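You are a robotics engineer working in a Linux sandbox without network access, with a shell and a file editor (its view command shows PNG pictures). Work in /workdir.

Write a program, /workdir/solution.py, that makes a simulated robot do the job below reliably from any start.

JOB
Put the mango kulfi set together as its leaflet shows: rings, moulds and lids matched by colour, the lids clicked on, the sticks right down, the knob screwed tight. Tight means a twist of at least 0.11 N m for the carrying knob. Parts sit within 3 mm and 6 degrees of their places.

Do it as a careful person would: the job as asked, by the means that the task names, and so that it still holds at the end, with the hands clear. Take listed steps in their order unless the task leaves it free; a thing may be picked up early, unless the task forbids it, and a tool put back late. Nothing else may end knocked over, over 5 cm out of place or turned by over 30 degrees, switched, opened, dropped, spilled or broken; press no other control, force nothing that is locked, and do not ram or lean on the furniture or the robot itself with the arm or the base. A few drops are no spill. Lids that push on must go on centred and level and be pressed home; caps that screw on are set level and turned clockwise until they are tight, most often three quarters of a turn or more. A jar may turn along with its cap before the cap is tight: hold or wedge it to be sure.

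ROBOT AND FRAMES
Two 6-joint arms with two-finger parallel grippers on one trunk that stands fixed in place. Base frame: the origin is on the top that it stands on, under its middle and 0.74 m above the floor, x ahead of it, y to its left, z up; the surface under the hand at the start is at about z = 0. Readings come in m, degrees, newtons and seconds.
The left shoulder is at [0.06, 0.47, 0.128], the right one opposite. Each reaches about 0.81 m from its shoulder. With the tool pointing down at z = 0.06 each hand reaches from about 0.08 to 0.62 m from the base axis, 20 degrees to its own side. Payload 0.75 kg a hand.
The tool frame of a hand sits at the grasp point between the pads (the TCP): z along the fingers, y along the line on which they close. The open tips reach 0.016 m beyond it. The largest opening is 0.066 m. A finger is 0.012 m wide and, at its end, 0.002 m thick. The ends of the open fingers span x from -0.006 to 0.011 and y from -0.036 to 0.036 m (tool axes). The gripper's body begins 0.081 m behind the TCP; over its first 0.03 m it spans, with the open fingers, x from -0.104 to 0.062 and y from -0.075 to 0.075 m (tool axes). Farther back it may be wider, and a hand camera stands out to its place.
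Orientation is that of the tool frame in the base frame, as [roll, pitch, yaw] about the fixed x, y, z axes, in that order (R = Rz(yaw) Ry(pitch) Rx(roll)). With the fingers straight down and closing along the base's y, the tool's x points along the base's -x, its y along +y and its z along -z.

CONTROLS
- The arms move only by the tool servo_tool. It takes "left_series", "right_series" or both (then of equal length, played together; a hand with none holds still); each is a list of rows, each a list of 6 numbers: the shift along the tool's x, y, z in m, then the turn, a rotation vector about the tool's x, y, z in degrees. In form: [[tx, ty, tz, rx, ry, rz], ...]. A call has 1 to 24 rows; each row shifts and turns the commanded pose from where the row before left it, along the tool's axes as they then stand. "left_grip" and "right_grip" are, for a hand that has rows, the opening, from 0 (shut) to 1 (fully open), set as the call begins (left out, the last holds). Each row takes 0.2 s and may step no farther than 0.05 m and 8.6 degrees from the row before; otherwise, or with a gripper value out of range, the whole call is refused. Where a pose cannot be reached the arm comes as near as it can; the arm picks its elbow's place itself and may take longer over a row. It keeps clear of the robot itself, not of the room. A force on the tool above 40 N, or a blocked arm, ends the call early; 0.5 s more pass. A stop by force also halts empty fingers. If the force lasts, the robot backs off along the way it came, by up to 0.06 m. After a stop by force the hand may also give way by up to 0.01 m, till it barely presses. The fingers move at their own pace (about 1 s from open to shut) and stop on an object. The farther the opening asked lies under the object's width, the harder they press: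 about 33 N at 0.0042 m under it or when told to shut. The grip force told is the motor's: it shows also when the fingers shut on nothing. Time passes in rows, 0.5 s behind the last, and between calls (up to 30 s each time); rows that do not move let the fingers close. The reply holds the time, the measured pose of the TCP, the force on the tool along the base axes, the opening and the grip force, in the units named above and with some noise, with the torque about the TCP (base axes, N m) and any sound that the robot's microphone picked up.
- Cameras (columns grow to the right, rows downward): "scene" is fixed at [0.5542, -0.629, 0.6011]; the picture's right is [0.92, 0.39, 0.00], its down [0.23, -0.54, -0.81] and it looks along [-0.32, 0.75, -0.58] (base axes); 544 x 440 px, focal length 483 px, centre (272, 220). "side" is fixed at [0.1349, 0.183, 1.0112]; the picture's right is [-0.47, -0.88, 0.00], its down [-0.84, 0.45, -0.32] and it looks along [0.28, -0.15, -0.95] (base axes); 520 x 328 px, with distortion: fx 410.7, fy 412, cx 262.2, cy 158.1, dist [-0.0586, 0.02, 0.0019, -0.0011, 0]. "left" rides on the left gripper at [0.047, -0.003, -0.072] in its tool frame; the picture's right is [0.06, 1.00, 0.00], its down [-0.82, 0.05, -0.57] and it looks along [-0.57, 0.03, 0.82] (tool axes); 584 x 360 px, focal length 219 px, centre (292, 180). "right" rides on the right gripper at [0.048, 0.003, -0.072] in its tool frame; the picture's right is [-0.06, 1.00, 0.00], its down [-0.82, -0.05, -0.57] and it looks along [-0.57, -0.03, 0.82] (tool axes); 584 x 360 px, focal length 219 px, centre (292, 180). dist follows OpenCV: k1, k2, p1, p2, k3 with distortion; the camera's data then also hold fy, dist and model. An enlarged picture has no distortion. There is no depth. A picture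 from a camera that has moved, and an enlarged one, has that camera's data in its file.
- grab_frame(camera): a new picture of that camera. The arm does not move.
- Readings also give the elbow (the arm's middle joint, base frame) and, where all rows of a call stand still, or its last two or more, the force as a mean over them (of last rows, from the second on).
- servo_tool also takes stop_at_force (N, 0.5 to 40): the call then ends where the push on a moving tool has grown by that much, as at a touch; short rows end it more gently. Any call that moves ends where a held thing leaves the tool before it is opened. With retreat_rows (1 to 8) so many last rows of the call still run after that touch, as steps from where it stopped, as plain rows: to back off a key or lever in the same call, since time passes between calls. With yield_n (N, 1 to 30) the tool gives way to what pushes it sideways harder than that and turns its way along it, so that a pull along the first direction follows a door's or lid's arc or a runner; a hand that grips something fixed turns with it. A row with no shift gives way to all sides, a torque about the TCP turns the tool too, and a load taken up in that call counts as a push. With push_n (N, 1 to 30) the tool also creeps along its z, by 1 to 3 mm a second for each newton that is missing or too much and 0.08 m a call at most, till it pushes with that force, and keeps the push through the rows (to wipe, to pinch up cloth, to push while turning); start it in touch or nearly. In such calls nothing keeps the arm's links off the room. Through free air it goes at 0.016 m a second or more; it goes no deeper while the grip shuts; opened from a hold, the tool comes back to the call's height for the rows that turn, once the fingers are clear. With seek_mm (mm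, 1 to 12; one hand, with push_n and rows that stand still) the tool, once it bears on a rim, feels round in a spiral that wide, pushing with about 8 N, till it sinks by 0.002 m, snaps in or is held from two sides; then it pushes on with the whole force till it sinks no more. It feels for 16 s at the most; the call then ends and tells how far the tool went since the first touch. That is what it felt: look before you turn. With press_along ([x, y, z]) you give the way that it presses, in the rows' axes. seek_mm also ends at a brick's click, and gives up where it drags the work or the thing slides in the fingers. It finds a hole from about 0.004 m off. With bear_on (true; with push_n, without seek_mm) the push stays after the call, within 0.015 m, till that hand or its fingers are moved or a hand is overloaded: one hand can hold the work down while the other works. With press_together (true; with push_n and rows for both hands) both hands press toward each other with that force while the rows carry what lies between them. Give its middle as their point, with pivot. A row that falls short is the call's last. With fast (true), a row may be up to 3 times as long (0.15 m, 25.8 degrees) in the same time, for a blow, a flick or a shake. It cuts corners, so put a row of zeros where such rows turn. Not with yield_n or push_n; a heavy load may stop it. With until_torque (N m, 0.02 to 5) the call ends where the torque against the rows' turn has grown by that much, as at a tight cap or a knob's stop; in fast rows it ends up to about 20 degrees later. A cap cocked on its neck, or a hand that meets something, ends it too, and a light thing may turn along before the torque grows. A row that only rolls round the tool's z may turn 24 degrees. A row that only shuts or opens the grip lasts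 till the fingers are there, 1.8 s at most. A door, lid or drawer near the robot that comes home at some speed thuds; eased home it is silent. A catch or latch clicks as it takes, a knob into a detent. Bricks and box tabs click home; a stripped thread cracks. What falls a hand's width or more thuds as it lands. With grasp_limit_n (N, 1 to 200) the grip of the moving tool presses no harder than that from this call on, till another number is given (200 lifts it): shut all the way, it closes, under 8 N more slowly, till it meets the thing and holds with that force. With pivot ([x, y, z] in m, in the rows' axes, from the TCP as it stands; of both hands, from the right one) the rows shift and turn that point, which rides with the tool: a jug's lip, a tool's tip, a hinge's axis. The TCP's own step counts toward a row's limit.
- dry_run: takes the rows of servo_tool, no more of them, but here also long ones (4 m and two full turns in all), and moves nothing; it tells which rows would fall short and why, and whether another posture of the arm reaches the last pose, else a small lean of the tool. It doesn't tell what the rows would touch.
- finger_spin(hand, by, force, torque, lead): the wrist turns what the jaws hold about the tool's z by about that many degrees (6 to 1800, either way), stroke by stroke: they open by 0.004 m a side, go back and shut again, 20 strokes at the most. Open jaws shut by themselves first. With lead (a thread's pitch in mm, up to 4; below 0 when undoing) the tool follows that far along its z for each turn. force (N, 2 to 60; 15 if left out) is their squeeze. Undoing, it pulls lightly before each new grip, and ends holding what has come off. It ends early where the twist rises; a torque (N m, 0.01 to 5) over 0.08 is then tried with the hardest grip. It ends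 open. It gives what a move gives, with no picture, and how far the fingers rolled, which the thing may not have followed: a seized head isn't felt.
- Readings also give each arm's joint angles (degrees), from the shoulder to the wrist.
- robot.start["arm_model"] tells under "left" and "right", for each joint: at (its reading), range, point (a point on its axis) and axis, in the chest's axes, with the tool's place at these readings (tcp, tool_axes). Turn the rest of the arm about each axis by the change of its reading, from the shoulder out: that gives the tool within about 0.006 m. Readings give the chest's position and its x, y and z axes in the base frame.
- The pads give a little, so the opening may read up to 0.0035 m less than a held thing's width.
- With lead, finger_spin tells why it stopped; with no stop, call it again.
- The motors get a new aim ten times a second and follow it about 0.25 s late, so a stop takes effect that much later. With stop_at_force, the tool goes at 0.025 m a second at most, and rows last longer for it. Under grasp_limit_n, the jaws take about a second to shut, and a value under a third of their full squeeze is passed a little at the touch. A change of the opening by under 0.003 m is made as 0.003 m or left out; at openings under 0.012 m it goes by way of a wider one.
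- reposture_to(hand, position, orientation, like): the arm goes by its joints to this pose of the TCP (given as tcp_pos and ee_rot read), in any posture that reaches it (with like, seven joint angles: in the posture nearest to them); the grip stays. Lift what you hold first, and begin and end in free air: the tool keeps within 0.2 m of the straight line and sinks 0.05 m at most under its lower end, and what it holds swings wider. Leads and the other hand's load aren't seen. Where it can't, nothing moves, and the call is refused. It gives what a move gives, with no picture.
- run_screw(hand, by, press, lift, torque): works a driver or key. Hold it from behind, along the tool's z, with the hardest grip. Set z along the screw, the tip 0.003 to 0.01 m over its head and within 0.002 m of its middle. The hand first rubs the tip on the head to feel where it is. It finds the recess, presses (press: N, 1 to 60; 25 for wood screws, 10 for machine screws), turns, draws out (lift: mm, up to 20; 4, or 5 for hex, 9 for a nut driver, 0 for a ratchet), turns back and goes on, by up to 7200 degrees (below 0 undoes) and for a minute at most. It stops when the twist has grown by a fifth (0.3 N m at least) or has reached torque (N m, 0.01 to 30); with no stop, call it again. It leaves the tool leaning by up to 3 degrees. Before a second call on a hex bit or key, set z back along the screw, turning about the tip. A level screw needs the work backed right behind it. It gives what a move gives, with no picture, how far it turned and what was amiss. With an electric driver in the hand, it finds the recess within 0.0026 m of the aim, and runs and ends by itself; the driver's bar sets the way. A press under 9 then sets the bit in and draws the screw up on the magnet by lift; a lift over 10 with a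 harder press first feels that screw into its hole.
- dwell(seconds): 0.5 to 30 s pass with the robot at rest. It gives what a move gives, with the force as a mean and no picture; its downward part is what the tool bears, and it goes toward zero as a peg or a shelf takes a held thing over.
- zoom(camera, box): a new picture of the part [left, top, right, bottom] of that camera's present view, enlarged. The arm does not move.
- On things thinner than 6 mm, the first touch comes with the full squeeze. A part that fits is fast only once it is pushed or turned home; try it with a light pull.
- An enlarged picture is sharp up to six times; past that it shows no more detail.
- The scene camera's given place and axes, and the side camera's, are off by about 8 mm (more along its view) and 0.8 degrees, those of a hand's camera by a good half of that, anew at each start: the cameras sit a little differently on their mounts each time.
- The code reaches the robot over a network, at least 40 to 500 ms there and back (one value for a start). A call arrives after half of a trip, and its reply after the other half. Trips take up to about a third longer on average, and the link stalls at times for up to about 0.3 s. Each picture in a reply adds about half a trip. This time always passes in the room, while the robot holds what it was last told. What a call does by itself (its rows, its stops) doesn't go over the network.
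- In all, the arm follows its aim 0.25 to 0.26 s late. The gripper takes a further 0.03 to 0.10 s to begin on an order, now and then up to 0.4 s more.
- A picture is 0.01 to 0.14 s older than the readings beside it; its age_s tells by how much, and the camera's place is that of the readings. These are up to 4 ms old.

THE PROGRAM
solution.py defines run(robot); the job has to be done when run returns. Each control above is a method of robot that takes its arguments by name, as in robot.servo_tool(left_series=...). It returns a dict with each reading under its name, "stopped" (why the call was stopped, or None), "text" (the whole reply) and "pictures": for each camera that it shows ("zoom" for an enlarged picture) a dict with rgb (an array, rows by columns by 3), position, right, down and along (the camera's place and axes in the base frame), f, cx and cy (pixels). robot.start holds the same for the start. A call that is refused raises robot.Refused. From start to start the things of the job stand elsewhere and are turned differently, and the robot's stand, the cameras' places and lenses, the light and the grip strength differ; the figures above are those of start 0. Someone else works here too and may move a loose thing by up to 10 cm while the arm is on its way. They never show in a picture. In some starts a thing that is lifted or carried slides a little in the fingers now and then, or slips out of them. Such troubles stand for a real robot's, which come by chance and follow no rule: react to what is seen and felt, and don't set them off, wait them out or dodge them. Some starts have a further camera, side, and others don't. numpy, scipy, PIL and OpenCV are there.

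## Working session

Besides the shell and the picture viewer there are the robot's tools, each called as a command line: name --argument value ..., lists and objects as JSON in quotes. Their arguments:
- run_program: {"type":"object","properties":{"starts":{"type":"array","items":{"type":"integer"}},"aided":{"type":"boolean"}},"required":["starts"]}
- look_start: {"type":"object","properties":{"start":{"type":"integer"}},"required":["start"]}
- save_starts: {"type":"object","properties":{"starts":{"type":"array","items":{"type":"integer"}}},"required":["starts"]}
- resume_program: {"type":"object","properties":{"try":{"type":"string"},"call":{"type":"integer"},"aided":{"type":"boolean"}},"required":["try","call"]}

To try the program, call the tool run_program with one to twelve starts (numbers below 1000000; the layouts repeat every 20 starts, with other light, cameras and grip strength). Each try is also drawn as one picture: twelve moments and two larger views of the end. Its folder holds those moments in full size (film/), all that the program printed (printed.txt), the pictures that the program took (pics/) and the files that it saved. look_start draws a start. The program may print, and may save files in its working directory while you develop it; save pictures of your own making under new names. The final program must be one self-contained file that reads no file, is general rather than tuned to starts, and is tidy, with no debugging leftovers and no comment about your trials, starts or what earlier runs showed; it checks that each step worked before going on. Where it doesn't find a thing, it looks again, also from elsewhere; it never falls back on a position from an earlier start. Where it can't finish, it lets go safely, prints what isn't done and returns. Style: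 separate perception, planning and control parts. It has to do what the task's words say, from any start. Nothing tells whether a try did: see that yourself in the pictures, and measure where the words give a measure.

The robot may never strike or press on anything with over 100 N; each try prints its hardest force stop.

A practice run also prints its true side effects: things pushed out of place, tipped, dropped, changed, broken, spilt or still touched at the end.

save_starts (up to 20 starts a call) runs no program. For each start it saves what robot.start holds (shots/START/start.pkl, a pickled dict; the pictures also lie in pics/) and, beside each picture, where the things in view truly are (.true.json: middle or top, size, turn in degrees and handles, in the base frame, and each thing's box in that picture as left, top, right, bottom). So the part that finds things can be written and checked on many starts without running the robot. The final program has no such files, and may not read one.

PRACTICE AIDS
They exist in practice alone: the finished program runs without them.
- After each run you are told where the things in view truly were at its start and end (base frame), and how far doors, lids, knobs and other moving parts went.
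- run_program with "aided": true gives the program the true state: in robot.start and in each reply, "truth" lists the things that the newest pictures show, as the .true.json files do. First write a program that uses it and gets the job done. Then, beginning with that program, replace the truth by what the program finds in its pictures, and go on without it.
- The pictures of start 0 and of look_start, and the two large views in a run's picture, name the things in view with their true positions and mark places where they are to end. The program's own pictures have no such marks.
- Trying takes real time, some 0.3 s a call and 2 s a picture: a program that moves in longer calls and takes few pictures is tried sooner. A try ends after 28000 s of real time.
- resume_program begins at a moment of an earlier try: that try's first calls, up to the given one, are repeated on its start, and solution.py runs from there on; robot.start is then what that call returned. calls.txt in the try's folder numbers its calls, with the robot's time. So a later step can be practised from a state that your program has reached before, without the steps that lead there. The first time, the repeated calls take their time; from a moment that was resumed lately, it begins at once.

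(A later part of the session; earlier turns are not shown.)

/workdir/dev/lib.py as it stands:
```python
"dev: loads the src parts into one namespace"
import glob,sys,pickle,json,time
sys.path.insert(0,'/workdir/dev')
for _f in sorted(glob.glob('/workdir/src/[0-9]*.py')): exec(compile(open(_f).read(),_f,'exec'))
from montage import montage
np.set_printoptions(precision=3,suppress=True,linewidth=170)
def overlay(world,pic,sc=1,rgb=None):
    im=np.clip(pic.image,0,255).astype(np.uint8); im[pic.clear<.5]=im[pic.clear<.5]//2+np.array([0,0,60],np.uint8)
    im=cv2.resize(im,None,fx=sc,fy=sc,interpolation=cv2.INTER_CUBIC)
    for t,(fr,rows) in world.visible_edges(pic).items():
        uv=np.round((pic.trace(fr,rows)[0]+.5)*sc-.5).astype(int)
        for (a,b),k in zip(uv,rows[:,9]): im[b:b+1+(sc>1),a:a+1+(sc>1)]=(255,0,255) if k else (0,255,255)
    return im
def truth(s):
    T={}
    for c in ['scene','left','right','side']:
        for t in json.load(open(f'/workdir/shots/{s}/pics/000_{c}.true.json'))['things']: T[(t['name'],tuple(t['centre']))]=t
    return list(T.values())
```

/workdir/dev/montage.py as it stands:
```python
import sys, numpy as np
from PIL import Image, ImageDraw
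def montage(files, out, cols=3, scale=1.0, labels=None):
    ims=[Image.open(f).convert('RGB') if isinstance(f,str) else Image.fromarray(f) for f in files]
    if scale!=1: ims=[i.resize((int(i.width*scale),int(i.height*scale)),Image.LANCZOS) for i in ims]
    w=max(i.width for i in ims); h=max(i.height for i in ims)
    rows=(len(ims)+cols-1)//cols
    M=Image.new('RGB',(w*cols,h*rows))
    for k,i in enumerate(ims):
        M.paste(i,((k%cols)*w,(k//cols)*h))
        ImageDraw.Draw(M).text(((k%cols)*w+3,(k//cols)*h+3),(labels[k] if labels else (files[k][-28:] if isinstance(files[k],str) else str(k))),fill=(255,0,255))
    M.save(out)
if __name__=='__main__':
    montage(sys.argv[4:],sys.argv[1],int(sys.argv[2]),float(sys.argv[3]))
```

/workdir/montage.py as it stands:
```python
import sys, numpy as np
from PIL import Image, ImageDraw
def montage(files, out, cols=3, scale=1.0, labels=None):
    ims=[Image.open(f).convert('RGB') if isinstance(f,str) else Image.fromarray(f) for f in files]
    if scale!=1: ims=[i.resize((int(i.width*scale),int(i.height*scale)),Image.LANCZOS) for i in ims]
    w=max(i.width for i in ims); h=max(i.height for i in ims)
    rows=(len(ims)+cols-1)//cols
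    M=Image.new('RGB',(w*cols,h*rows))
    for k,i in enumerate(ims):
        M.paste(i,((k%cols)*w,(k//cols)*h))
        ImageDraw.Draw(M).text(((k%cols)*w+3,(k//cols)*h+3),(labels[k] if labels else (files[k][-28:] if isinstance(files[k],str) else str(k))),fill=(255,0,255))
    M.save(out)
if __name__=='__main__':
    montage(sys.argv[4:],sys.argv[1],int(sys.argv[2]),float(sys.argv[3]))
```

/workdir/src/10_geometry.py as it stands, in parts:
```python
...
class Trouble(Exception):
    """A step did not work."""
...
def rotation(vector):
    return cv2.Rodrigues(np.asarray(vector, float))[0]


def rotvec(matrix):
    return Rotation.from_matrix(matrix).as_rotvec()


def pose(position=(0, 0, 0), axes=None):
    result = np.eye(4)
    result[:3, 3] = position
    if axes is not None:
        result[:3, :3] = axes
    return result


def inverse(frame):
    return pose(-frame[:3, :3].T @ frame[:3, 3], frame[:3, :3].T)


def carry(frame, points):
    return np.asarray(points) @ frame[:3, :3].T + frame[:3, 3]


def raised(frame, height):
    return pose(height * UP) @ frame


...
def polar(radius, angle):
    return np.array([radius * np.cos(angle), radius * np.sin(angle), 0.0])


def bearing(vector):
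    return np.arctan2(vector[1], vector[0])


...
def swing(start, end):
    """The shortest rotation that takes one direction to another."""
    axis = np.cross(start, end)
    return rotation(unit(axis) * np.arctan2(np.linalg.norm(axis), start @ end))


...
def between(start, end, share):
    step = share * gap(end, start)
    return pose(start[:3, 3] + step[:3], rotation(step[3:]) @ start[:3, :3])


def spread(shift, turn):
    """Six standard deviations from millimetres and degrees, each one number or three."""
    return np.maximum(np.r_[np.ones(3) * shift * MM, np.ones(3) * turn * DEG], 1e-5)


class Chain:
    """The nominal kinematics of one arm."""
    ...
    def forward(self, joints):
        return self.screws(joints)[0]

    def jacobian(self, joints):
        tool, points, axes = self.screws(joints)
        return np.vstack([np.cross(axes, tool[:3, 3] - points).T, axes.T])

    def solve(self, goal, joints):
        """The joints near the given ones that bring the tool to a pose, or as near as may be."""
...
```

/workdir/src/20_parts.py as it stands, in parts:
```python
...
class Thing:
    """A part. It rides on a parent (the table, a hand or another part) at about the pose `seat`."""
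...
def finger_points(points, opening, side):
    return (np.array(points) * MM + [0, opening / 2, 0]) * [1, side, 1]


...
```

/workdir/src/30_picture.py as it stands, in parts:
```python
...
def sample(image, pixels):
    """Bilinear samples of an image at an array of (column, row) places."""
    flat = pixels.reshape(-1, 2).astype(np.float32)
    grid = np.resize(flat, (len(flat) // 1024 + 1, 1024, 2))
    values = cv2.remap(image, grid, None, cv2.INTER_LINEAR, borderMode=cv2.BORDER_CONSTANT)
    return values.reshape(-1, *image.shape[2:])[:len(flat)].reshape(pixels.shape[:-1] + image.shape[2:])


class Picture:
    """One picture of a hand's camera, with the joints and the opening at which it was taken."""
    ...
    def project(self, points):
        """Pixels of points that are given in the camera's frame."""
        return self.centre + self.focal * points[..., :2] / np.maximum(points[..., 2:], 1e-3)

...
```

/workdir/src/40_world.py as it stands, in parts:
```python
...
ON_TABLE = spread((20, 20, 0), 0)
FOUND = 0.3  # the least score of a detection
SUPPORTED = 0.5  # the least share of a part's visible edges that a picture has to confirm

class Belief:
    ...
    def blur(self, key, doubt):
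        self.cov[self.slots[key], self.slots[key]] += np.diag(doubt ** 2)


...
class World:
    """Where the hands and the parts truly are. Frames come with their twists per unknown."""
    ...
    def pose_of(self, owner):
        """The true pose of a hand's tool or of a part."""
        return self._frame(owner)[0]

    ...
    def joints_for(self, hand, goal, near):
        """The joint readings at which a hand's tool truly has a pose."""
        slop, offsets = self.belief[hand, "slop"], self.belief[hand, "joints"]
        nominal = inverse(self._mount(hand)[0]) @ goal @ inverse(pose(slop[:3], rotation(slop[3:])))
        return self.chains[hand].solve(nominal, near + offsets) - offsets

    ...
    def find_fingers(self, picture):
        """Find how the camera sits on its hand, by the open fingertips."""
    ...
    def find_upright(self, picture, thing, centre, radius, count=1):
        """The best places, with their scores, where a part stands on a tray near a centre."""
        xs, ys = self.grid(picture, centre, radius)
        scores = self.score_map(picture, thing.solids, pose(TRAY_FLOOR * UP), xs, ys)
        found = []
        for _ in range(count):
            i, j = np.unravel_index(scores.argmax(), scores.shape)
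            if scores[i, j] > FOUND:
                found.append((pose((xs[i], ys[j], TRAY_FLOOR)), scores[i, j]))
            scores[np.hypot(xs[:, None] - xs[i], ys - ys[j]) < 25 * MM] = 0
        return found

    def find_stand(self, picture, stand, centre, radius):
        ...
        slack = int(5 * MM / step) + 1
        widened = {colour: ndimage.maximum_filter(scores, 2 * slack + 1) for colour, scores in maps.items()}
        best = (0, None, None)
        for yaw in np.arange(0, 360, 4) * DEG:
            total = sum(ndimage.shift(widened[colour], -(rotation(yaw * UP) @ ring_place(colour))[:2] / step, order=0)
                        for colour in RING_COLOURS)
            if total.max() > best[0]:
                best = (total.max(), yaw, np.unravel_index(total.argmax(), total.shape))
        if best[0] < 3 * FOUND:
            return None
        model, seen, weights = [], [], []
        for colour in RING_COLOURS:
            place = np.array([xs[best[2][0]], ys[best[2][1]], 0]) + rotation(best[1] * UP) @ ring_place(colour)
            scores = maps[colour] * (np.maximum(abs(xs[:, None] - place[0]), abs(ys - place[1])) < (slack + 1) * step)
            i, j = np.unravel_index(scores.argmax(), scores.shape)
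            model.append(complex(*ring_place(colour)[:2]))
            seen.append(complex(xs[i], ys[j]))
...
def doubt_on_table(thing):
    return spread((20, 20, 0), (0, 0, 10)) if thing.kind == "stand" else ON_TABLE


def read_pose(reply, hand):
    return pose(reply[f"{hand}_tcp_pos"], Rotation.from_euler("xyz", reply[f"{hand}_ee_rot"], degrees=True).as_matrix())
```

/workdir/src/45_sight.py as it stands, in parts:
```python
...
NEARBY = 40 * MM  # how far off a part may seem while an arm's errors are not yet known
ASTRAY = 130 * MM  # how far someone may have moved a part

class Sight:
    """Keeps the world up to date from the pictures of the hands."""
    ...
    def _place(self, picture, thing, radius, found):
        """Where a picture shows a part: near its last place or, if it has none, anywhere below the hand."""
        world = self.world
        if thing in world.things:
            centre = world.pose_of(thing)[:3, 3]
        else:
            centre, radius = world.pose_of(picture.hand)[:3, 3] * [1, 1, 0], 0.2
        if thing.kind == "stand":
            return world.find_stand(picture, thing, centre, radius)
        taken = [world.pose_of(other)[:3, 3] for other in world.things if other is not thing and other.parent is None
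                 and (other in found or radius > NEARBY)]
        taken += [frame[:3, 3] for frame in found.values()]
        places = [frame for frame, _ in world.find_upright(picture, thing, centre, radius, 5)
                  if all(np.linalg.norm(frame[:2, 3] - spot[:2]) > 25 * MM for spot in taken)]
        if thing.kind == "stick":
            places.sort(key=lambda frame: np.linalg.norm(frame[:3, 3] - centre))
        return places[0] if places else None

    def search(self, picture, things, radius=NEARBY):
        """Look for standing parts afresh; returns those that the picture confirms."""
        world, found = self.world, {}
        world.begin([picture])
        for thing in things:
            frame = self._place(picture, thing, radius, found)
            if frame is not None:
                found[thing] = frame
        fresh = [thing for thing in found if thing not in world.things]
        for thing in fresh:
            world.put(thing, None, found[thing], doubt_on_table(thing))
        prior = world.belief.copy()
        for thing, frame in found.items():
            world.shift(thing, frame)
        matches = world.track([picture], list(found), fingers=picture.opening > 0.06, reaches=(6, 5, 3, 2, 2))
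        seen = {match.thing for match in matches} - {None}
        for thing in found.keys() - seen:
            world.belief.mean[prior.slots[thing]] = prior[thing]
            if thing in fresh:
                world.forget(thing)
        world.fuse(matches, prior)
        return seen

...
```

```bash
cd /workdir; python3 - <<'E'
p='src/40_world.py'; s=open(p).read()
s=s.replace('''FOUND = 0.3  # the least score of a detection
''','''LEAST_SCORE = {"stand": 0.9, "mould": 0.6, "lid": 0.6, "stick": 0.42, "knob": 0.5}
''')
s=s.replace("if scores[i, j] > FOUND:","if scores[i, j] > LEAST_SCORE[thing.kind]:").replace("if best[0] < 3 * FOUND:",'if best[0] < LEAST_SCORE["stand"]:')
open(p,'w').write(s)
p='src/45_sight.py'; s=open(p).read()
s=s.replace('''        taken = [world.pose_of(other)[:3, 3] for other in world.things if other is not thing and other.parent is None
                 and (other in found or radius > NEARBY)]
        taken += [frame[:3, 3] for frame in found.values()]
        places = [frame for frame, _ in world.find_upright(picture, thing, centre, radius, 5)
                  if all(np.linalg.norm(frame[:2, 3] - spot[:2]) > 25 * MM for spot in taken)]
''','''        taken = {other: world.pose_of(other) for other in world.things if other is not thing and other.parent is None}
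        places = [frame for frame, _ in world.find_upright(picture, thing, centre, radius, 5)
                  if all(np.linalg.norm(frame[:2, 3] - spot[:2, 3]) > max(other.radius, 20 * MM)
                         for other, spot in {**taken, **found}.items())]
''')
s=s.replace('''        seen = {match.thing for match in matches} - {None}
        for thing in found.keys() - seen:''','''        matches = [match for match in matches if match.support > CERTAIN or match.thing is None]
        seen = {match.thing for match in matches} - {None}
        for thing in found.keys() - seen:''')
s=s.replace('''ASTRAY =''','''CERTAIN = 0.72  # the share of its visible edges that has to confirm a new find
ASTRAY =''')
open(p,'w').write(s)
E
python3 dev/t6.py
```

```text
2 left 5.5s ['stand', 'white mould']
     [ 0.2 -0.1 -0.1 -0.8  0.4  0.1] [ 7.5  2.4 -7.6]
4 left 3.3s ['stand']
     [ 0.2 -0.  -0.3 -1.   0.5 -0.1] [ 7.5  2.4 -7.4]
30 left 2.3s ['black knob', 'blue mould', 'red mould', 'stand', 'white mould', 'yellow mould']
     [ 0.5 -0.2 -0.1 -1.1  0.4  2.1] [ 7.4  2.3 -7.4]
32 left 1.0s ['red mould', 'stand', 'white mould', 'yellow mould']
     [ 0.5 -0.3 -0.1 -1.1  0.4  2.1] [ 7.4  2.3 -7.4]
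34 left 1.1s ['blue mould', 'red mould', 'white mould', 'yellow mould']
     [ 0.5 -0.3 -0.  -1.1  0.3  2. ] [ 7.4  2.3 -7.3]
37 left 0.1s ['blue mould', 'red mould', 'stand', 'white mould', 'yellow mould']
     [ 0.5 -0.3 -0.1 -1.1  0.4  2. ] [ 7.4  2.3 -7.3]
39 left 0.1s ['black knob', 'blue mould', 'red mould', 'stand', 'white mould', 'yellow mould']
     [ 0.5 -0.3 -0.  -1.1  0.4  2.1] [ 7.4  2.3 -7.3]
41 left 0.1s ['black knob', 'blue mould', 'red mould', 'stand', 'white mould', 'yellow mould']
     [ 0.5 -0.3  0.  -1.2  0.3  2.1] [ 7.4  2.3 -7.3]
44 left 0.2s ['black knob', 'blue mould', 'red mould', 'stand', 'white mould', 'yellow mould']
     [ 0.5 -0.4  0.  -1.2  0.3  2.1] [ 7.4  2.3 -7.3]
52 right 4.8s ['blue lid', 'green lid', 'red lid', 's0', 's1', 's2', 's3', 's4', 'stand', 'white lid', 'yellow lid']
     [-0.8  0.1 -0.2  2.5  1.1 -2.7] [-5.3 -3.3 11. ]
54 right 0.8s ['blue lid', 'green lid', 'red lid', 's0', 's1', 's2', 's3', 's4', 'white lid']
     [-1.   0.  -0.2  3.   1.2 -2.9] [-5.3 -3.3 11. ]
57 right 1.0s ['blue lid', 'green lid', 'red lid', 's0', 's2', 's4', 'yellow lid']
     [-1.1  0.1 -0.2  3.   1.3 -2.9] [-5.4 -3.3 11. ]
59 right 0.9s ['blue lid', 'green lid', 'red lid', 'white lid', 'yellow lid']
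     [-0.9  0.1 -0.1  3.1  1.3 -2.7] [-5.4 -3.3 11. ]
62 right 0.8s ['blue lid', 'green lid', 'red lid', 's0', 's2', 's4', 'stand', 'white lid', 'yellow lid']
     [-0.9  0.2 -0.3  3.   1.3 -2.5] [-5.4 -3.3 11. ]
64 right 0.2s ['blue lid', 'red lid', 's0', 's1', 's2', 's3', 's4', 'stand', 'yellow lid']
     [-0.9  0.2 -0.3  3.   1.4 -2.5] [-5.4 -3.3 11. ]
66 right 0.2s ['s0', 's1', 's2', 's4', 'stand', 'yellow lid']
     [-0.9  0.3 -0.3  3.1  1.5 -2.6] [-5.4 -3.3 11. ]
68 right 0.2s ['blue lid', 'red lid', 's0', 's1', 's2', 's3', 's4', 'stand', 'yellow lid']
     [-0.9  0.4 -0.3  3.1  1.5 -2.6] [-5.4 -3.3 11. ]
71 right 0.2s ['blue mould', 'red mould', 's2', 's4', 'stand', 'white mould', 'yellow lid', 'yellow mould']
     [-0.9  0.4 -0.4  3.1  1.5 -2.5] [-5.4 -3.3 11. ]
73 right 0.2s ['blue mould', 'red mould', 'stand', 'white mould', 'yellow mould']
     [-0.9  0.4 -0.4  3.1  1.5 -2.5] [-5.4 -3.3 11. ]
75 right 0.2s ['blue lid', 'blue mould', 'green lid', 'red mould', 's0', 's1', 's2', 'stand', 'white mould', 'yellow lid']
     [-0.9  0.3 -0.3  3.1  1.5 -2.5] [-5.4 -3.3 11. ]
77 right 0.2s ['blue lid', 'blue mould', 'green lid', 'red mould', 'stand', 'white mould', 'yellow lid']
     [-0.9  0.3 -0.3  3.   1.5 -2.5] [-5.4 -3.3 11. ]
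79 right 0.2s ['black knob', 'blue mould', 'red mould', 's4', 'stand', 'white mould', 'yellow lid', 'yellow mould']
     [-0.9  0.4 -0.3  3.1  1.5 -2.5] [-5.4 -3.3 11. ]
stand [ 0.37   0.075 -0.   ]
white mould [0.359 0.283 0.004]
black knob [0.269 0.322 0.004]
blue mould [0.45  0.244 0.004]
yellow mould [0.358 0.363 0.004]
red mould [0.449 0.324 0.004]
blue lid [ 0.327 -0.19   0.004]
green lid [ 0.247 -0.14   0.004]
yellow lid [ 0.337 -0.111  0.004]
red lid [ 0.316 -0.269  0.004]
white lid [ 0.237 -0.219  0.004]
s0 [ 0.421 -0.202  0.004]
s1 [ 0.415 -0.246  0.004]
s2 [ 0.427 -0.158  0.004]
s3 [ 0.409 -0.291  0.004]
s4 [ 0.432 -0.113  0.004]
```

```bash
cd /workdir; cat > src/50_plan.py <<'E'


# ======================================================================================
# Planning
# ======================================================================================

REACH = 0.965  # the share of an arm's span that is used
PAD = np.array([2.5, 0, 10]) * MM  # the point between the fingertips at which parts are held
GRIP_HEIGHT = {"stand": 88 * MM, "mould": 77 * MM, "lid": 9.5 * MM, "stick": 108 * MM, "knob": 80 * MM}
GRIP_WIDTH = {"stand": 7.5 * MM, "mould": 37 * MM, "lid": 44.5 * MM, "stick": 6 * MM, "knob": 31.4 * MM}
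GRIP_TILT = {"stand": 20 * DEG, "mould": 12 * DEG, "lid": 18 * DEG, "stick": 22 * DEG, "knob": 0.0}

# Viewpoints over the left half of the table: x, y, z, heading and tilt. The right hand mirrors them.
VIEWS = [(0.29, 0.12, 0.20, -20, 10), (0.27, 0.28, 0.21, 0, 0), (0.33, 0.32, 0.20, 0, 20), (0.36, 0.30, 0.20, -45, 10),
         (0.17, 0.10, 0.20, -45, 5), (0.35, 0.20, 0.20, 35, 15), (0.38, 0.40, 0.20, 0, 10), (0.20, 0.36, 0.21, -20, 0),
         (0.36, 0.06, 0.20, -40, 20)]
PARK = (0.25, 0.42, 0.25, -20, 0)


def tool_axes(heading, tilt):
    """Fingers down, leaning by `tilt` towards `heading`, and closing across it."""
    return rotation(heading * UP) @ rotation([0, -tilt, 0]) @ np.diag([-1.0, 1.0, -1.0])


def heading_of(tool):
    return bearing(tool[:3, 1]) - np.pi / 2


def view_pose(hand, view):
    x, y, z, heading, tilt = view
    side = 1 if hand == "left" else -1
    return pose((x, side * y, z), tool_axes(side * heading * DEG, tilt * DEG))


def line(start, end, step=30 * MM):
    """Poses from one to another, eased in and out."""
    way = gap(end, start)
    count = int(1.5 * max(np.linalg.norm(way[:3]) / step, np.linalg.norm(way[3:]) / (6 * DEG))) + 2
    return [between(start, end, share * share * (3 - 2 * share)) for share in np.arange(1, count + 1) / count]


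def gripper_points(opening):
    """Points all over the fingers and the underside of the gripper's body, in the tool frame."""
    tips, knees = np.array(FINGER_HULLS[0][:3]), np.array(FINGER_HULLS[0][3:])
    finger = np.vstack([tip + share * (knees - tip) for tip in tips for share in (0, 0.3, 0.6, 1)] + FINGER_HULLS[1:])
    body = np.stack(np.meshgrid(np.linspace(-104, 62, 12), np.linspace(-75, 75, 11), [-81]), axis=-1).reshape(-1, 3)
    return np.vstack([finger_points(finger, opening, 1), finger_points(finger, opening, -1), body * MM,
                      [(47 * MM, 0, -62 * MM)]])


class Planner:
    """Chooses tool poses and paths that the arms can reach and that keep clear of the parts."""

    def __init__(self, world):
        self.world = world

    def outward(self, hand, point):
        return bearing(point - self.world.chains[hand].shoulder)

    def reaches(self, hand, tool):
        chain = self.world.chains[hand]
        return np.linalg.norm(carry(tool, -chain.hand_length * UP) - chain.shoulder) < REACH * chain.span

    def leaned(self, hand, tool):
        """A pose, leaned away from the shoulder as far as it takes to reach it."""
        lean = rotation(polar(0.5 * DEG, self.outward(hand, tool[:3, 3]) - np.pi / 2))
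        for _ in range(100):
            if self.reaches(hand, tool):
                return tool
            tool = pose(tool[:3, 3], lean @ tool[:3, :3])
        raise Trouble(f"the {hand} hand cannot reach {tool[:3, 3].round(2)}")

    def clearance(self, points, ignoring=()):
        """The least distance from some points to the parts that no hand holds."""
        least = 1.0
        for thing in self.world.things:
            if thing not in ignoring and thing.parent not in HANDS:
                offsets = points - self.world.pose_of(thing)[:3, 3]
                least = min(least, np.maximum(np.hypot(offsets[:, 0], offsets[:, 1]) - thing.radius,
                                              offsets[:, 2] - thing.height).min())
        return least

    def outline(self, hand, opening):
        """Points all over a gripper and what it holds, in the tool frame."""
        points = [gripper_points(opening)]
        for thing in self.world.things:
            if thing.parent == hand:
                shell = [polar(radius, angle) + height * UP for radius, height in thing.body[0].profile
                         for angle in np.arange(8) * np.pi / 4]
                points.append(carry(inverse(self.world.pose_of(hand)) @ self.world.pose_of(thing), shell))
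        return np.vstack(points)

    def route(self, hand, goal, opening):
        """Poses that lead up, across at a clear height and down to a goal."""
        start, outline = self.world.pose_of(hand), self.outline(hand, opening)
        for height in max(start[2, 3], goal[2, 3]) + np.arange(20) * 10 * MM:
            first, last = (raised(tool, height - tool[2, 3]) for tool in (start, goal))
            across = line(first, last, 15 * MM)
            if self.clearance(np.vstack([carry(tool, outline) for tool in across])) > 15 * MM:
                break
        legs = [(start, first), (first, last), (last, goal)]
        poses = [tool for leg in legs if np.linalg.norm(gap(*leg)) > 1 * MM for tool in line(*leg)]
        return [self.leaned(hand, tool) for tool in poses or [goal]]

    def _best(self, hand, options, opening, rise, ignoring):
        """Of tool poses with their costs, the best that can be reached at that height and `rise` above."""
        points = gripper_points(opening)
        rated = [(cost + max(0.0, 15 - self.clearance(carry(tool, points), ignoring) / MM), tool)
                 for cost, tool in options if self.reaches(hand, tool) and self.reaches(hand, raised(tool, rise))]
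        if not rated:
            raise Trouble(f"the {hand} hand has no way to reach {options[0][1][:3, 3].round(2)}")
        return min(rated, key=lambda option: option[0])[1]

    def grasp(self, hand, thing, opening, rise):
        """The tool pose at which to take a standing part."""
        point = carry(self.world.pose_of(thing), GRIP_HEIGHT[thing.kind] * UP)
        pad = PAD * [0, 1, 1] if thing.kind == "knob" else PAD
        options = [(abs(turn) / 20 + more / 2,
                    pose(point, tool_axes(self.outward(hand, point) + turn * DEG, GRIP_TILT[thing.kind] + more * DEG))
                    @ pose(-pad))
                   for turn in range(-75, 76, 15) for more in (0, 5, 10, 15, 20)]
        return self._best(hand, options, opening, rise, [thing])

    def holding(self, hand, thing, seat, heading):
        """The tool pose, at about a heading, that holds a part at a seat."""
        held = inverse(self.world.pose_of(hand)) @ self.world.pose_of(thing)
        axes = tool_axes(heading, GRIP_TILT[thing.kind])
        axes = swing(axes @ held[:3, 2], seat[:3, 2]) @ axes
        return pose(seat[:3, 3] - axes @ held[:3, 3], axes)

    def table_map(self, views):
        """A grid near the robot, and how far each of its cells is from anything but bare table or the stand."""
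        cells = np.stack(np.meshgrid(np.arange(0, 0.6, 2 * MM), np.arange(-0.3, 0.3, 2 * MM), [0], indexing="ij"),
                         axis=-1)[:, :, 0]
        bare = np.zeros(cells.shape[:2], np.float32)
        for picture, camera in views:
            pixels = picture.project(carry(inverse(camera), cells))
            bare = np.maximum(bare, sample(picture.colours["wood"] * picture.clear, pixels))
        stand = next(thing for thing in self.world.things if thing.kind == "stand")
        under = np.linalg.norm(cells - self.world.pose_of(stand)[:3, 3], axis=-1) < STAND_RADIUS + 4 * MM
        blocked = ndimage.binary_opening(~under & (bare < 0.4), iterations=2)
        return cells, ndimage.distance_transform_edt(~blocked) * 2 * MM

    def slide_path(self, views, start):
        """Places along which to slide the stand to bare table where both hands can work over it."""
        cells, room = self.table_map(views)
        lack = np.maximum(STAND_RADIUS + 15 * MM - room, 0)
        stretch = np.max([np.linalg.norm((cells - chain.shoulder)[..., :2], axis=-1)
                          for chain in self.world.chains.values()], axis=0)
        cost = 5 * lack + np.maximum(stretch - 0.49, 0) + 2 * np.maximum(0.18 - cells[..., 0], 0)
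        spot = cells[np.unravel_index(cost.argmin(), cost.shape)]
        path = []
        for share in np.arange(1, 8) / 8:
            place = start + share * (spot - start)
            row = abs(cells[:, 0, 0] - place[0]).argmin()
            path.append(cells[row, (5 * lack[row] + abs(cells[row, :, 1] - place[1])).argmin()])
        return path + [spot]
E
cat > src/60_control.py <<'E'


# ======================================================================================
# Control
# ======================================================================================

PLAY = np.array([0.12, 0.72, 0.5, 0.17, 0.17, 0.17]) * DEG  # how far a moving joint trails its command
STIFFNESS = np.array([150.0, 450.0, 350.0, 60.0, 120.0, 60.0])  # N m per radian
FULL_OPENING = 66 * MM


class Stopped(Trouble):
    """The robot ended a move early."""


class Arm:
    """Moves one hand to true poses, making up for the lag of its soft joints."""

    def __init__(self, robot, world, hand):
        self.robot, self.world, self.hand, self.chain = robot, world, hand, world.chains[hand]
        self._read(robot.start)
        self.aim = read_pose(robot.start, hand)  # the commanded pose
        self.sag = np.zeros(6)  # the middle of the band within which each joint trails
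        self.way = np.zeros(6)  # the direction in which each joint last moved

    def _read(self, reply):
        self.reply = reply
        angles = np.array(reply[f"{self.hand}_joint angles"])[Chain.JOINTS] * DEG
        self.world.joints[self.hand] = self.chain.solve(read_pose(reply, self.hand), angles)

    @property
    def joints(self):
        return self.world.joints[self.hand]

    @property
    def tool(self):
        return self.world.pose_of(self.hand)

    @property
    def opening(self):
        return self.reply[f"{self.hand}_opening"]

    @property
    def force(self):
        return np.array(self.reply.get(f"{self.hand}_mean force", self.reply[f"{self.hand}_contact_force"]))

    def picture(self):
        shot = self.robot.grab_frame(camera=self.hand)["pictures"][self.hand]
        return Picture(shot, self.hand, self.joints, self.opening)

    def _servo(self, rows, **options):
        self._read(self.robot.servo_tool(**{f"{self.hand}_series": rows}, **options))
        if self.reply["stopped"]:
            self.aim, self.way = read_pose(self.reply, self.hand), np.zeros(6)
            raise Stopped(self.reply["stopped"])

    def _command(self, targets, least_rows=1, **options):
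        """Lead the commanded pose through some joint targets."""
        rows = []
        for target in targets:
            start, end = self.aim, self.chain.forward(target)
            way = gap(end, start)
            count = max(least_rows, int(max(np.linalg.norm(way[:3]) / 0.048, np.linalg.norm(way[3:]) / (8.3 * DEG))) + 1)
            for share in np.arange(1, count + 1) / count:
                step = inverse(self.aim) @ between(start, end, share)
                rows.append([*step[:3, 3].tolist(), *(rotvec(step[:3, :3]) / DEG).tolist()])
                self.aim = self.aim @ step
        for first in range(0, len(rows), 24):
            self._servo(rows[first:first + 24], **options)

    def follow(self, poses, least_rows=1, free=True, **options):
        """Move along true tool poses. A move through free air also shows how the joints sag."""
        targets, resting = [], self.joints
        for goal in poses:
            wanted = self.world.joints_for(self.hand, goal, resting)
            moves = abs(wanted - resting) > 0.06 * DEG
            self.way, resting = np.where(moves, np.sign(wanted - resting), self.way), np.where(moves, wanted, resting)
            targets.append(resting + self.sag + self.way * PLAY)
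        self._command(targets, least_rows, **options)
        if free:
            self.sag = np.where(self.way != 0, targets[-1] - self.way * PLAY - self.joints, self.sag)

    def miss(self, goal, point=PAD):
        """By how much a point that rides with the tool misses where a tool pose would have it."""
        return carry(goal, point) - carry(self.tool, point)

    def settle(self, goal, point=PAD, within=0.6 * MM):
        """Creep to a pose, till a point that rides with the tool is in place; height counts for less."""
        for _ in range(6):
            if np.linalg.norm(self.miss(goal, point) * [1, 1, 0.5]) < within \
                    and np.linalg.norm(gap(goal, self.tool)[3:]) < 0.6 * DEG:
                return
            self.follow([goal], least_rows=3)

    def press(self, newtons):
        """Push straight down from the present touch, by leading each joint as far as its share takes."""
        lead = self.chain.jacobian(self.joints)[:3].T @ (-newtons * UP) / STIFFNESS
        self.way = np.where(abs(lead) > 0.1 * DEG, np.sign(lead), self.way)
        self._command([self.joints + self.sag + self.way * PLAY + lead], least_rows=6)

    def grip(self, opening, squeeze=200):
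        self._servo([[0.0] * 6], grasp_limit_n=squeeze, **{f"{self.hand}_grip": min(1.0, opening / FULL_OPENING)})
E
cat > src/70_job.py <<'E'


# ======================================================================================
# The job
# ======================================================================================

HOVER = 20 * MM
SEAT_HEIGHT = {"mould": 14 * MM, "lid": 68 * MM, "stick": 2 * MM, "knob": 80 * MM}  # on the stand or on the mould
WORKER = {"stand": "left", "mould": "left", "lid": "right", "stick": "right", "knob": "left"}


class Job:
    def __init__(self, robot):
        self.world = World(robot.start)
        self.sight, self.planner = Sight(self.world), Planner(self.world)
        self.arms = {hand: Arm(robot, self.world, hand) for hand in HANDS}
        self.stand, self.knob = Thing("stand", "steel", "stand"), Thing("knob", "black")
        self.moulds = {colour: Thing("mould", colour) for colour in RING_COLOURS}
        self.lids = {colour: Thing("lid", colour) for colour in RING_COLOURS}
        self.sticks = [Thing("stick", "bamboo") for _ in RING_COLOURS]
        self.busy, self.views = None, []
        for hand, arm in self.arms.items():
            self.world.find_fingers(Picture(robot.start["pictures"][hand], hand, arm.joints, arm.opening))

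    def use(self, hand):
        """The arm for the next moves; the other one gets out of its way."""
        if self.busy != hand:
            other = self.arms[HANDS[1 - HANDS.index(hand)]]
            self.travel(other, view_pose(other.hand, PARK))
            self.busy = hand
        return self.arms[hand]

    def travel(self, arm, goal):
        arm.follow(self.planner.route(arm.hand, goal, arm.opening))

    def survey(self, hand):
        parts = [thing for thing in (self.stand, *self.moulds.values(), self.knob, *self.lids.values(), *self.sticks)
                 if WORKER[thing.kind] == hand or thing is self.stand]
        arm = self.use(hand)
        for count, view in enumerate(VIEWS):
            if count >= 5 and all(thing in self.world.things for thing in parts):
                return
            self.travel(arm, view_pose(hand, view))
            picture = arm.picture()
            self.sight.search(picture, parts)
            self.views.append((picture, self.world.camera(hand)))

    def take(self, thing, squeeze):
        arm, world = self.use(WORKER[thing.kind]), self.world
        opening = min(FULL_OPENING, GRIP_WIDTH[thing.kind] + 30 * MM)
        rise = thing.height - GRIP_HEIGHT[thing.kind] + HOVER
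        arm.grip(opening)
        self.travel(arm, raised(self.planner.grasp(arm.hand, thing, opening, rise), rise))
        world.belief.blur(thing, doubt_on_table(thing) / 10)
        if thing not in self.sight.follow(arm.picture()):
            raise Trouble(f"the {thing.name} is not where it was")
        grasp = self.planner.grasp(arm.hand, thing, opening, rise)
        arm.follow(line(arm.tool, raised(grasp, rise - 8 * MM)))
        arm.follow(line(arm.tool, grasp, 6 * MM), stop_at_force=15)
        arm.settle(grasp)
        arm.grip(0, squeeze)
        print(thing.name, "held", arm.opening, arm.reply[f"{arm.hand}_grasp_force"], arm.miss(grasp) / MM, arm.force)
        return arm

    def slide_stand(self):
        world = self.world
        path = self.planner.slide_path(self.views, world.pose_of(self.stand)[:3, 3])
        print(np.array(path))
        arm = self.take(self.stand, 200)
        world.put(self.stand, arm.hand, world.pose_of(self.stand), spread(1, 0.5))
        start, origin = arm.tool, world.pose_of(self.stand)[:3, 3] * [1, 1, 0]
        poses = [start] + [pose(place - origin) @ start for place in path]
        for a, b in zip(poses, poses[1:]):
            arm.follow(line(a, b, 10 * MM), free=False)
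            print(arm.force, arm.miss(b) / MM, arm.opening)
        arm.grip(30 * MM)
        frame = world.pose_of(self.stand)
        world.put(self.stand, None, pose(frame[:3, 3] * [1, 1, 0], swing(frame[:3, 2], UP) @ frame[:3, :3]),
                  doubt_on_table(self.stand) / 5)
        arm.follow(line(arm.tool, raised(arm.tool, 50 * MM)))
        print(self.sight.follow(arm.picture()), world.pose_of(self.stand))

    def steps(self):
        return [lambda: self.survey("left"), lambda: self.survey("right"), self.slide_stand]


def run(robot):
    job = Job(robot)
    for step in job.steps():
        step()
E
cat > dev/harness.py <<'E'
"dev: runs src with logging, overlays and checkpoints. env from /workdir/dev/conf.py"
import glob,sys,pickle,json,time,os,traceback
from lib import *
import lib
class Spy:
    def __init__(s,robot,n=0): s.r=robot; s.start=robot.start; s.n=n; s.Refused=robot.Refused; s.log=[]
    def __getattr__(s,name):
        if name.startswith('__'): raise AttributeError(name)
        f=getattr(s.r,name)
        def call(**k):
            r=f(**k); s.n+=1
            s.log.append((s.n,name,k,{a:b for a,b in r.items() if a!='pictures'}))
            extra=[l for l in r['text'].split('\n') if not l.startswith(('clock','left_','right_','chest','left joints','right joints','stops so far'))]
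            if name!='grab_frame' and extra: print(f'   [{s.n}]',' | '.join(extra))
            return r
        return call
def fmt(x): return np.array2string(np.asarray(x,float),precision=1,suppress_small=True,floatmode='fixed')
def instrument(spy):
    os.makedirs('ov',exist_ok=True)
    def wrap(name):
        f=getattr(lib.Sight,name)
        def g(self,picture,*a,**k):
            t=time.time(); out=f(self,picture,*a,**k); w=self.world
            cv2.imwrite(f'ov/{spy.n:03d}_{name}.jpg',overlay(w,picture,2)[...,::-1])
            if isinstance(out,(set,dict)): print(f'   [{spy.n}] {name} {picture.hand} {time.time()-t:.1f}s:',','.join(sorted(t.name[:2]+t.kind[:3] for t in out)))
            return out
        setattr(lib.Sight,name,g)
    for name in ('search','follow'): wrap(name)
    f=lib.Arm.settle
    def settle(self,goal,point=PAD,*a,**k):
        n=spy.n; m=self.miss(goal,point); f(self,goal,point,*a,**k); print(f'   [{spy.n}] settle {spy.n-n}x',fmt(m/MM),'->',fmt(self.miss(goal,point)/MM))
    lib.Arm.settle=settle
def save(job,spy,k):
    for a in job.arms.values(): a.robot=None; a.reply={x:y for x,y in a.reply.items() if x!='pictures'}
    pickle.dump((job,k),open(f'ck_{spy.n:03d}.pkl','wb'))
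    for a in job.arms.values(): a.robot=spy
def run(robot,resume=None,last=99,after=None):
    np.set_printoptions(precision=4,suppress=True,linewidth=170)
    k0=0; spy=Spy(robot)
    instrument(spy)
    if resume:
        job,k0=pickle.load(open('/workdir/runs/'+resume,'rb')); spy.n=int(resume[-7:-4])
        for a in job.arms.values(): a.robot=spy
    else: job=Job(spy)
    try:
        for k,step in enumerate(job.steps()):
            if k<k0 or k>last: continue
            t=time.time(); step(); print(f'== step {k} done at call {spy.n}, {time.time()-t:.0f}s'); save(job,spy,k+1)
        if after: after(job,spy)
    except Exception: traceback.print_exc(file=sys.stdout)
    pickle.dump(spy.log,open('log.pkl','wb'))
    print('\n'*12+'.'*1500)
E
cat > solution.py <<'E'
import sys; sys.path.insert(0,'/workdir/dev')
import harness
def run(robot): harness.run(robot)
E
python3 -c "
import sys; sys.path.insert(0,'dev'); import harness"
```

```text
(no output)
```

run_program --starts '[0]'

```text
start 0: the program ran to its end; ended at 19 s after 7 calls; force stops 0; side effects: none; picture: runs/007_start0/film.png
truly, at the start (base frame, m): kulfi stand middle [0.371, 0.075, 0.047], turned 80.0 degrees; red kulfi mould middle [0.449, 0.324, 0.045], turned -89.0 degrees; yellow kulfi mould middle [0.359, 0.363, 0.045], turned -89.0 degrees; green kulfi mould middle [0.448, 0.404, 0.045], turned -89.0 degrees; blue kulfi mould middle [0.45, 0.244, 0.045], turned -89.0 degrees; white kulfi mould middle [0.36, 0.283, 0.045], turned -89.0 degrees; bamboo stick middle [0.433, -0.113, 0.069], turned -97.0 degrees; bamboo stick middle [0.428, -0.158, 0.069], turned -97.0 degrees; bamboo stick middle [0.422, -0.202, 0.069], turned -97.0 degrees; bamboo stick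 middle [0.416, -0.247, 0.069], turned -97.0 degrees; bamboo stick middle [0.411, -0.291, 0.069], turned -97.0 degrees; red mould lid middle [0.318, -0.27, 0.015], turned -97.0 degrees; yellow mould lid middle [0.338, -0.111, 0.015], turned -97.0 degrees; green mould lid middle [0.248, -0.14, 0.015], turned -97.0 degrees; blue mould lid middle [0.328, -0.19, 0.015], turned -97.0 degrees; white mould lid middle [0.238, -0.219, 0.015], turned -97.0 degrees
truly, at the end (base frame, m): kulfi stand middle [0.371, 0.075, 0.047], turned 80.0 degrees; red kulfi mould middle [0.449, 0.324, 0.045], turned -89.0 degrees; yellow kulfi mould middle [0.359, 0.363, 0.045], turned -89.0 degrees; green kulfi mould middle [0.448, 0.404, 0.045], turned -89.0 degrees; blue kulfi mould middle [0.45, 0.244, 0.045], turned -89.0 degrees; white kulfi mould middle [0.36, 0.283, 0.045], turned -89.0 degrees; bamboo stick middle [0.433, -0.113, 0.069], turned -97.0 degrees; bamboo stick middle [0.428, -0.158, 0.069], turned -97.0 degrees; bamboo stick middle [0.422, -0.202, 0.069], turned -97.0 degrees; bamboo stick middle [0.416, -0.247, 0.069], turned -97.0 degrees; bamboo stick middle [0.411, -0.291, 0.069], turned -97.0 degrees; red mould lid middle [0.318, -0.27, 0.015], turned -97.0 degrees; yellow mould lid middle [0.338, -0.111, 0.015], turned -97.0 degrees; green mould lid middle [0.248, -0.14, 0.015], turned -97.0 degrees; blue mould lid middle [0.328, -0.19, 0.015], turned -97.0 degrees; white mould lid middle [0.238, -0.219, 0.015], turned -97.0 degrees
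ine 34, in travel
    arm.follow(self.planner.route(arm.hand, goal, arm.opening))
    ~~~~~~~~~~^^^^^^^^^^^^^^^^^^^^^^^^^^^^^^^^^^^^^^^^^^^^^^^^^
  File "/workdir/src/60_control.py", line 79, in follow
    self._command(targets, least_rows, **options)
    ~~~~~~~~~~~~~^^^^^^^^^^^^^^^^^^^^^^^^^^^^^^^^
  File "/workdir/src/60_control.py", line 66, in _command
    rows.append([*step[:3, 3].tolist(), *(rotvec(step[:3, :3]) / DEG).tolist()])
                                          ~~~~~~^^^^^^^^^^^^^^
  File "/workdir/src/10_geometry.py", line 25, in rotvec
    return Rotation.from_matrix(matrix).as_rotvec()
           ~~~~~~~~~~~~~~~~~~~~^^^^^^^^
  File "scipy/spatial/transform/_rotation.pyx", line 1143, in scipy.spatial.transform._rotation.Rotation.from_matrix
ValueError: Non-positive determinant (left-handed or null coordinate frame) in rotation matrix 0: [[ 2.5395e+17 -4.6021e+16 -6.3801e+16]
 [-4.6021e+16  8.3414e+15  1.1562e+16]
 [-6.3801e+16  1.1562e+16  1.6029e+16]].












.........................................................................................................................................................................................................................................................................................................................................................................................................................................................................................................................................................................................................................................................................................................................................................................................................................................................................................................................................................................................................................................................................................................................................................................................................................................................................................................................................................................................................................................................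...................................................................................................
```

```bash
cd /workdir; python3 - <<'E'
p='src/60_control.py'; s=open(p).read()
s=s.replace('''                step = inverse(self.aim) @ between(start, end, share)
                rows.append([*step[:3, 3].tolist(), *(rotvec(step[:3, :3]) / DEG).tolist()])
                self.aim = self.aim @ step
''','''                ahead = between(start, end, share)
                step, self.aim = inverse(self.aim) @ ahead, ahead
                rows.append([*step[:3, 3].tolist(), *(rotvec(step[:3, :3]) / DEG).tolist()])
''')
open(p,'w').write(s)
p='dev/harness.py'; s=open(p).read()
s=s.replace("    k0=0; spy=Spy(robot)\n","    k0=0; spy=Spy(robot); old=sys.stdout; sys.stdout=open('out.txt','w',buffering=1)\n")
s=s.replace("    print('\\n'*12+'.'*1500)\n","    sys.stdout=old\n")
open(p,'w').write(s)
E
cat > o.sh <<'E'
#!/bin/bash
# last run's log
d=$(ls -d /workdir/runs/* | tail -${1:-1} | head -1); echo $d; cat $d/out.txt
E
chmod +x o.sh
```

```text
(no output)
```

run_program --starts '[0]'

```text
start 0: the program ran to its end; ended at 93 s after 42 calls; force stops 0; side effects: none; picture: runs/008_start0/film.png
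truly, at the start (base frame, m): kulfi stand middle [0.371, 0.075, 0.047], turned 80.0 degrees; red kulfi mould middle [0.449, 0.324, 0.045], turned -89.0 degrees; yellow kulfi mould middle [0.359, 0.363, 0.045], turned -89.0 degrees; green kulfi mould middle [0.448, 0.404, 0.045], turned -89.0 degrees; blue kulfi mould middle [0.45, 0.244, 0.045], turned -89.0 degrees; white kulfi mould middle [0.36, 0.283, 0.045], turned -89.0 degrees; bamboo stick middle [0.433, -0.113, 0.069], turned -97.0 degrees; bamboo stick middle [0.428, -0.158, 0.069], turned -97.0 degrees; bamboo stick middle [0.422, -0.202, 0.069], turned -97.0 degrees; bamboo stick middle [0.416, -0.247, 0.069], turned -97.0 degrees; bamboo stick middle [0.411, -0.291, 0.069], turned -97.0 degrees; red mould lid middle [0.318, -0.27, 0.015], turned -97.0 degrees; yellow mould lid middle [0.338, -0.111, 0.015], turned -97.0 degrees; green mould lid middle [0.248, -0.14, 0.015], turned -97.0 degrees; blue mould lid middle [0.328, -0.19, 0.015], turned -97.0 degrees; white mould lid middle [0.238, -0.219, 0.015], turned -97.0 degrees
truly, at the end (base frame, m): kulfi stand middle [0.201, 0.04, 0.047], turned 93.0 degrees; red kulfi mould middle [0.449, 0.324, 0.045], turned -89.0 degrees; yellow kulfi mould middle [0.359, 0.363, 0.045], turned -89.0 degrees; green kulfi mould middle [0.448, 0.404, 0.045], turned -89.0 degrees; blue kulfi mould middle [0.45, 0.244, 0.045], turned -89.0 degrees; white kulfi mould middle [0.36, 0.283, 0.045], turned -89.0 degrees; bamboo stick middle [0.433, -0.113, 0.069], turned -97.0 degrees; bamboo stick middle [0.428, -0.158, 0.069], turned -97.0 degrees; bamboo stick middle [0.422, -0.202, 0.069], turned -97.0 degrees; bamboo stick middle [0.416, -0.247, 0.069], turned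 -97.0 degrees; bamboo stick middle [0.411, -0.291, 0.069], turned -97.0 degrees; red mould lid middle [0.318, -0.27, 0.015], turned -97.0 degrees; yellow mould lid middle [0.338, -0.111, 0.015], turned -97.0 degrees; green mould lid middle [0.248, -0.14, 0.015], turned -97.0 degrees; blue mould lid middle [0.328, -0.19, 0.015], turned -97.0 degrees; white mould lid middle [0.238, -0.219, 0.015], turned -97.0 degrees
```

```bash
cd /workdir; ./o.sh
```

```text
/workdir/runs/008_start0
   [3] search left 4.9s: remou,ststa,whmou
   [5] search left 1.8s: blkno,blmou,remou,ststa,whmou
   [7] search left 1.2s: grmou,remou,ststa,whmou,yemou
   [9] search left 0.6s: blmou,grmou,remou,ststa,whmou,yemou
   [11] search left 0.5s: blmou,ststa
== step 0 done at call 11, 23s
   [14] search right 4.4s: basti,basti,basti,basti,bllid,relid,ststa,yelid
   [16] search right 1.6s: basti,basti,basti,basti,bllid,grlid,relid,whlid,yelid
   [18] search right 0.4s: basti,basti,basti,basti,basti
   [20] search right 0.7s: basti,basti,basti,basti,basti,bllid,grlid,relid
   [22] search right 0.7s: basti,bllid,grlid,relid,ststa,whlid
== step 1 done at call 22, 22s
[[0.346 0.07  0.   ]
 [0.322 0.066 0.   ]
 [0.298 0.06  0.   ]
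 [0.274 0.056 0.   ]
 [0.252 0.05  0.   ]
 [0.228 0.046 0.   ]
 [0.204 0.042 0.   ]
 [0.18  0.036 0.   ]]
   [27] follow left 0.2s: grlid,ststa,whlid,yelid
   [30] settle 1x [-0.4 -1.1 -0.4] -> [-0.5  0.0 -0.1]
stand held 0.007 32.4 [-0.4288  0.389  -0.0152] [-0.01  0.3   3.89]
[10.5 -3.8 -2.4] [-18.5321 -10.7013   0.1094] 0.0073
[10.6 -3.2 -1.6] [-21.1615  -9.8032   0.0036] 0.0073
[ 9.8 -4.8 -1.2] [-17.8552  -9.7815   0.0494] 0.0073
[ 9.4 -5.  -3.7] [-16.6617  -9.0701   0.1119] 0.0073
[ 6.5 -0.9 -5.9] [-19.1587 -11.0522  -0.3358] 0.0073
[ 9.  -5.6 -3.6] [-19.0276  -7.3322   0.2288] 0.0073
[ 8.9 -3.2 -3. ] [-22.0826  -7.7029  -0.0308] 0.0073
[ 5.   5.4 -3.4] [-18.7505  -5.5929  -0.1555] 0.0073
   [42] follow left 0.2s: basti,basti,basti,basti,bllid,yelid
{<lib.Thing object at 0x7f304f708410>, <lib.Thing object at 0x7f304f6fa250>, <lib.Thing object at 0x7f304f701710>, <lib.Thing object at 0x7f304f708f50>, <lib.Thing object at 0x7f304f6c3ba0>, <lib.Thing object at 0x7f304f6949e0>} [[-0.8947  0.4466  0.      0.1888]
 [-0.4466 -0.8947  0.      0.0379]
 [-0.      0.      1.      0.    ]
 [ 0.      0.      0.      1.    ]]
== step 2 done at call 42, 22s
```

```bash
cd /workdir; ls runs/008_start0/film runs/008_start0/ov; tail -18 runs/008_start0/calls.txt | tr '\n' ';'; python3 montage.py view/m.png 2 1 runs/008_start0/ov/027_follow.jpg runs/008_start0/ov/042_follow.jpg
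```

```text
runs/008_start0/film:
00_0s.png
01_7s.png
02_15s.png
03_24s.png
04_34s.png
05_46s.png
06_64s.png
07_71s.png
08_76s.png
09_82s.png
10_89s.png
11_93s.png

runs/008_start0/ov:
003_search.jpg
005_search.jpg
007_search.jpg
009_search.jpg
011_search.jpg
014_search.jpg
016_search.jpg
018_search.jpg
020_search.jpg
022_search.jpg
027_follow.jpg
042_follow.jpg
25 70.6 s servo_tool;26 72.0 s servo_tool;27 72.0 s grab_frame;28 73.3 s servo_tool;29 75.2 s servo_tool;30 76.4 s servo_tool;31 77.5 s servo_tool;32 79.1 s servo_tool;33 80.6 s servo_tool;34 82.2 s servo_tool;35 83.8 s servo_tool;36 85.5 s servo_tool;37 87.1 s servo_tool;38 88.6 s servo_tool;39 90.2 s servo_tool;40 91.3 s servo_tool;41 92.7 s servo_tool;42 92.8 s grab_frame;
```

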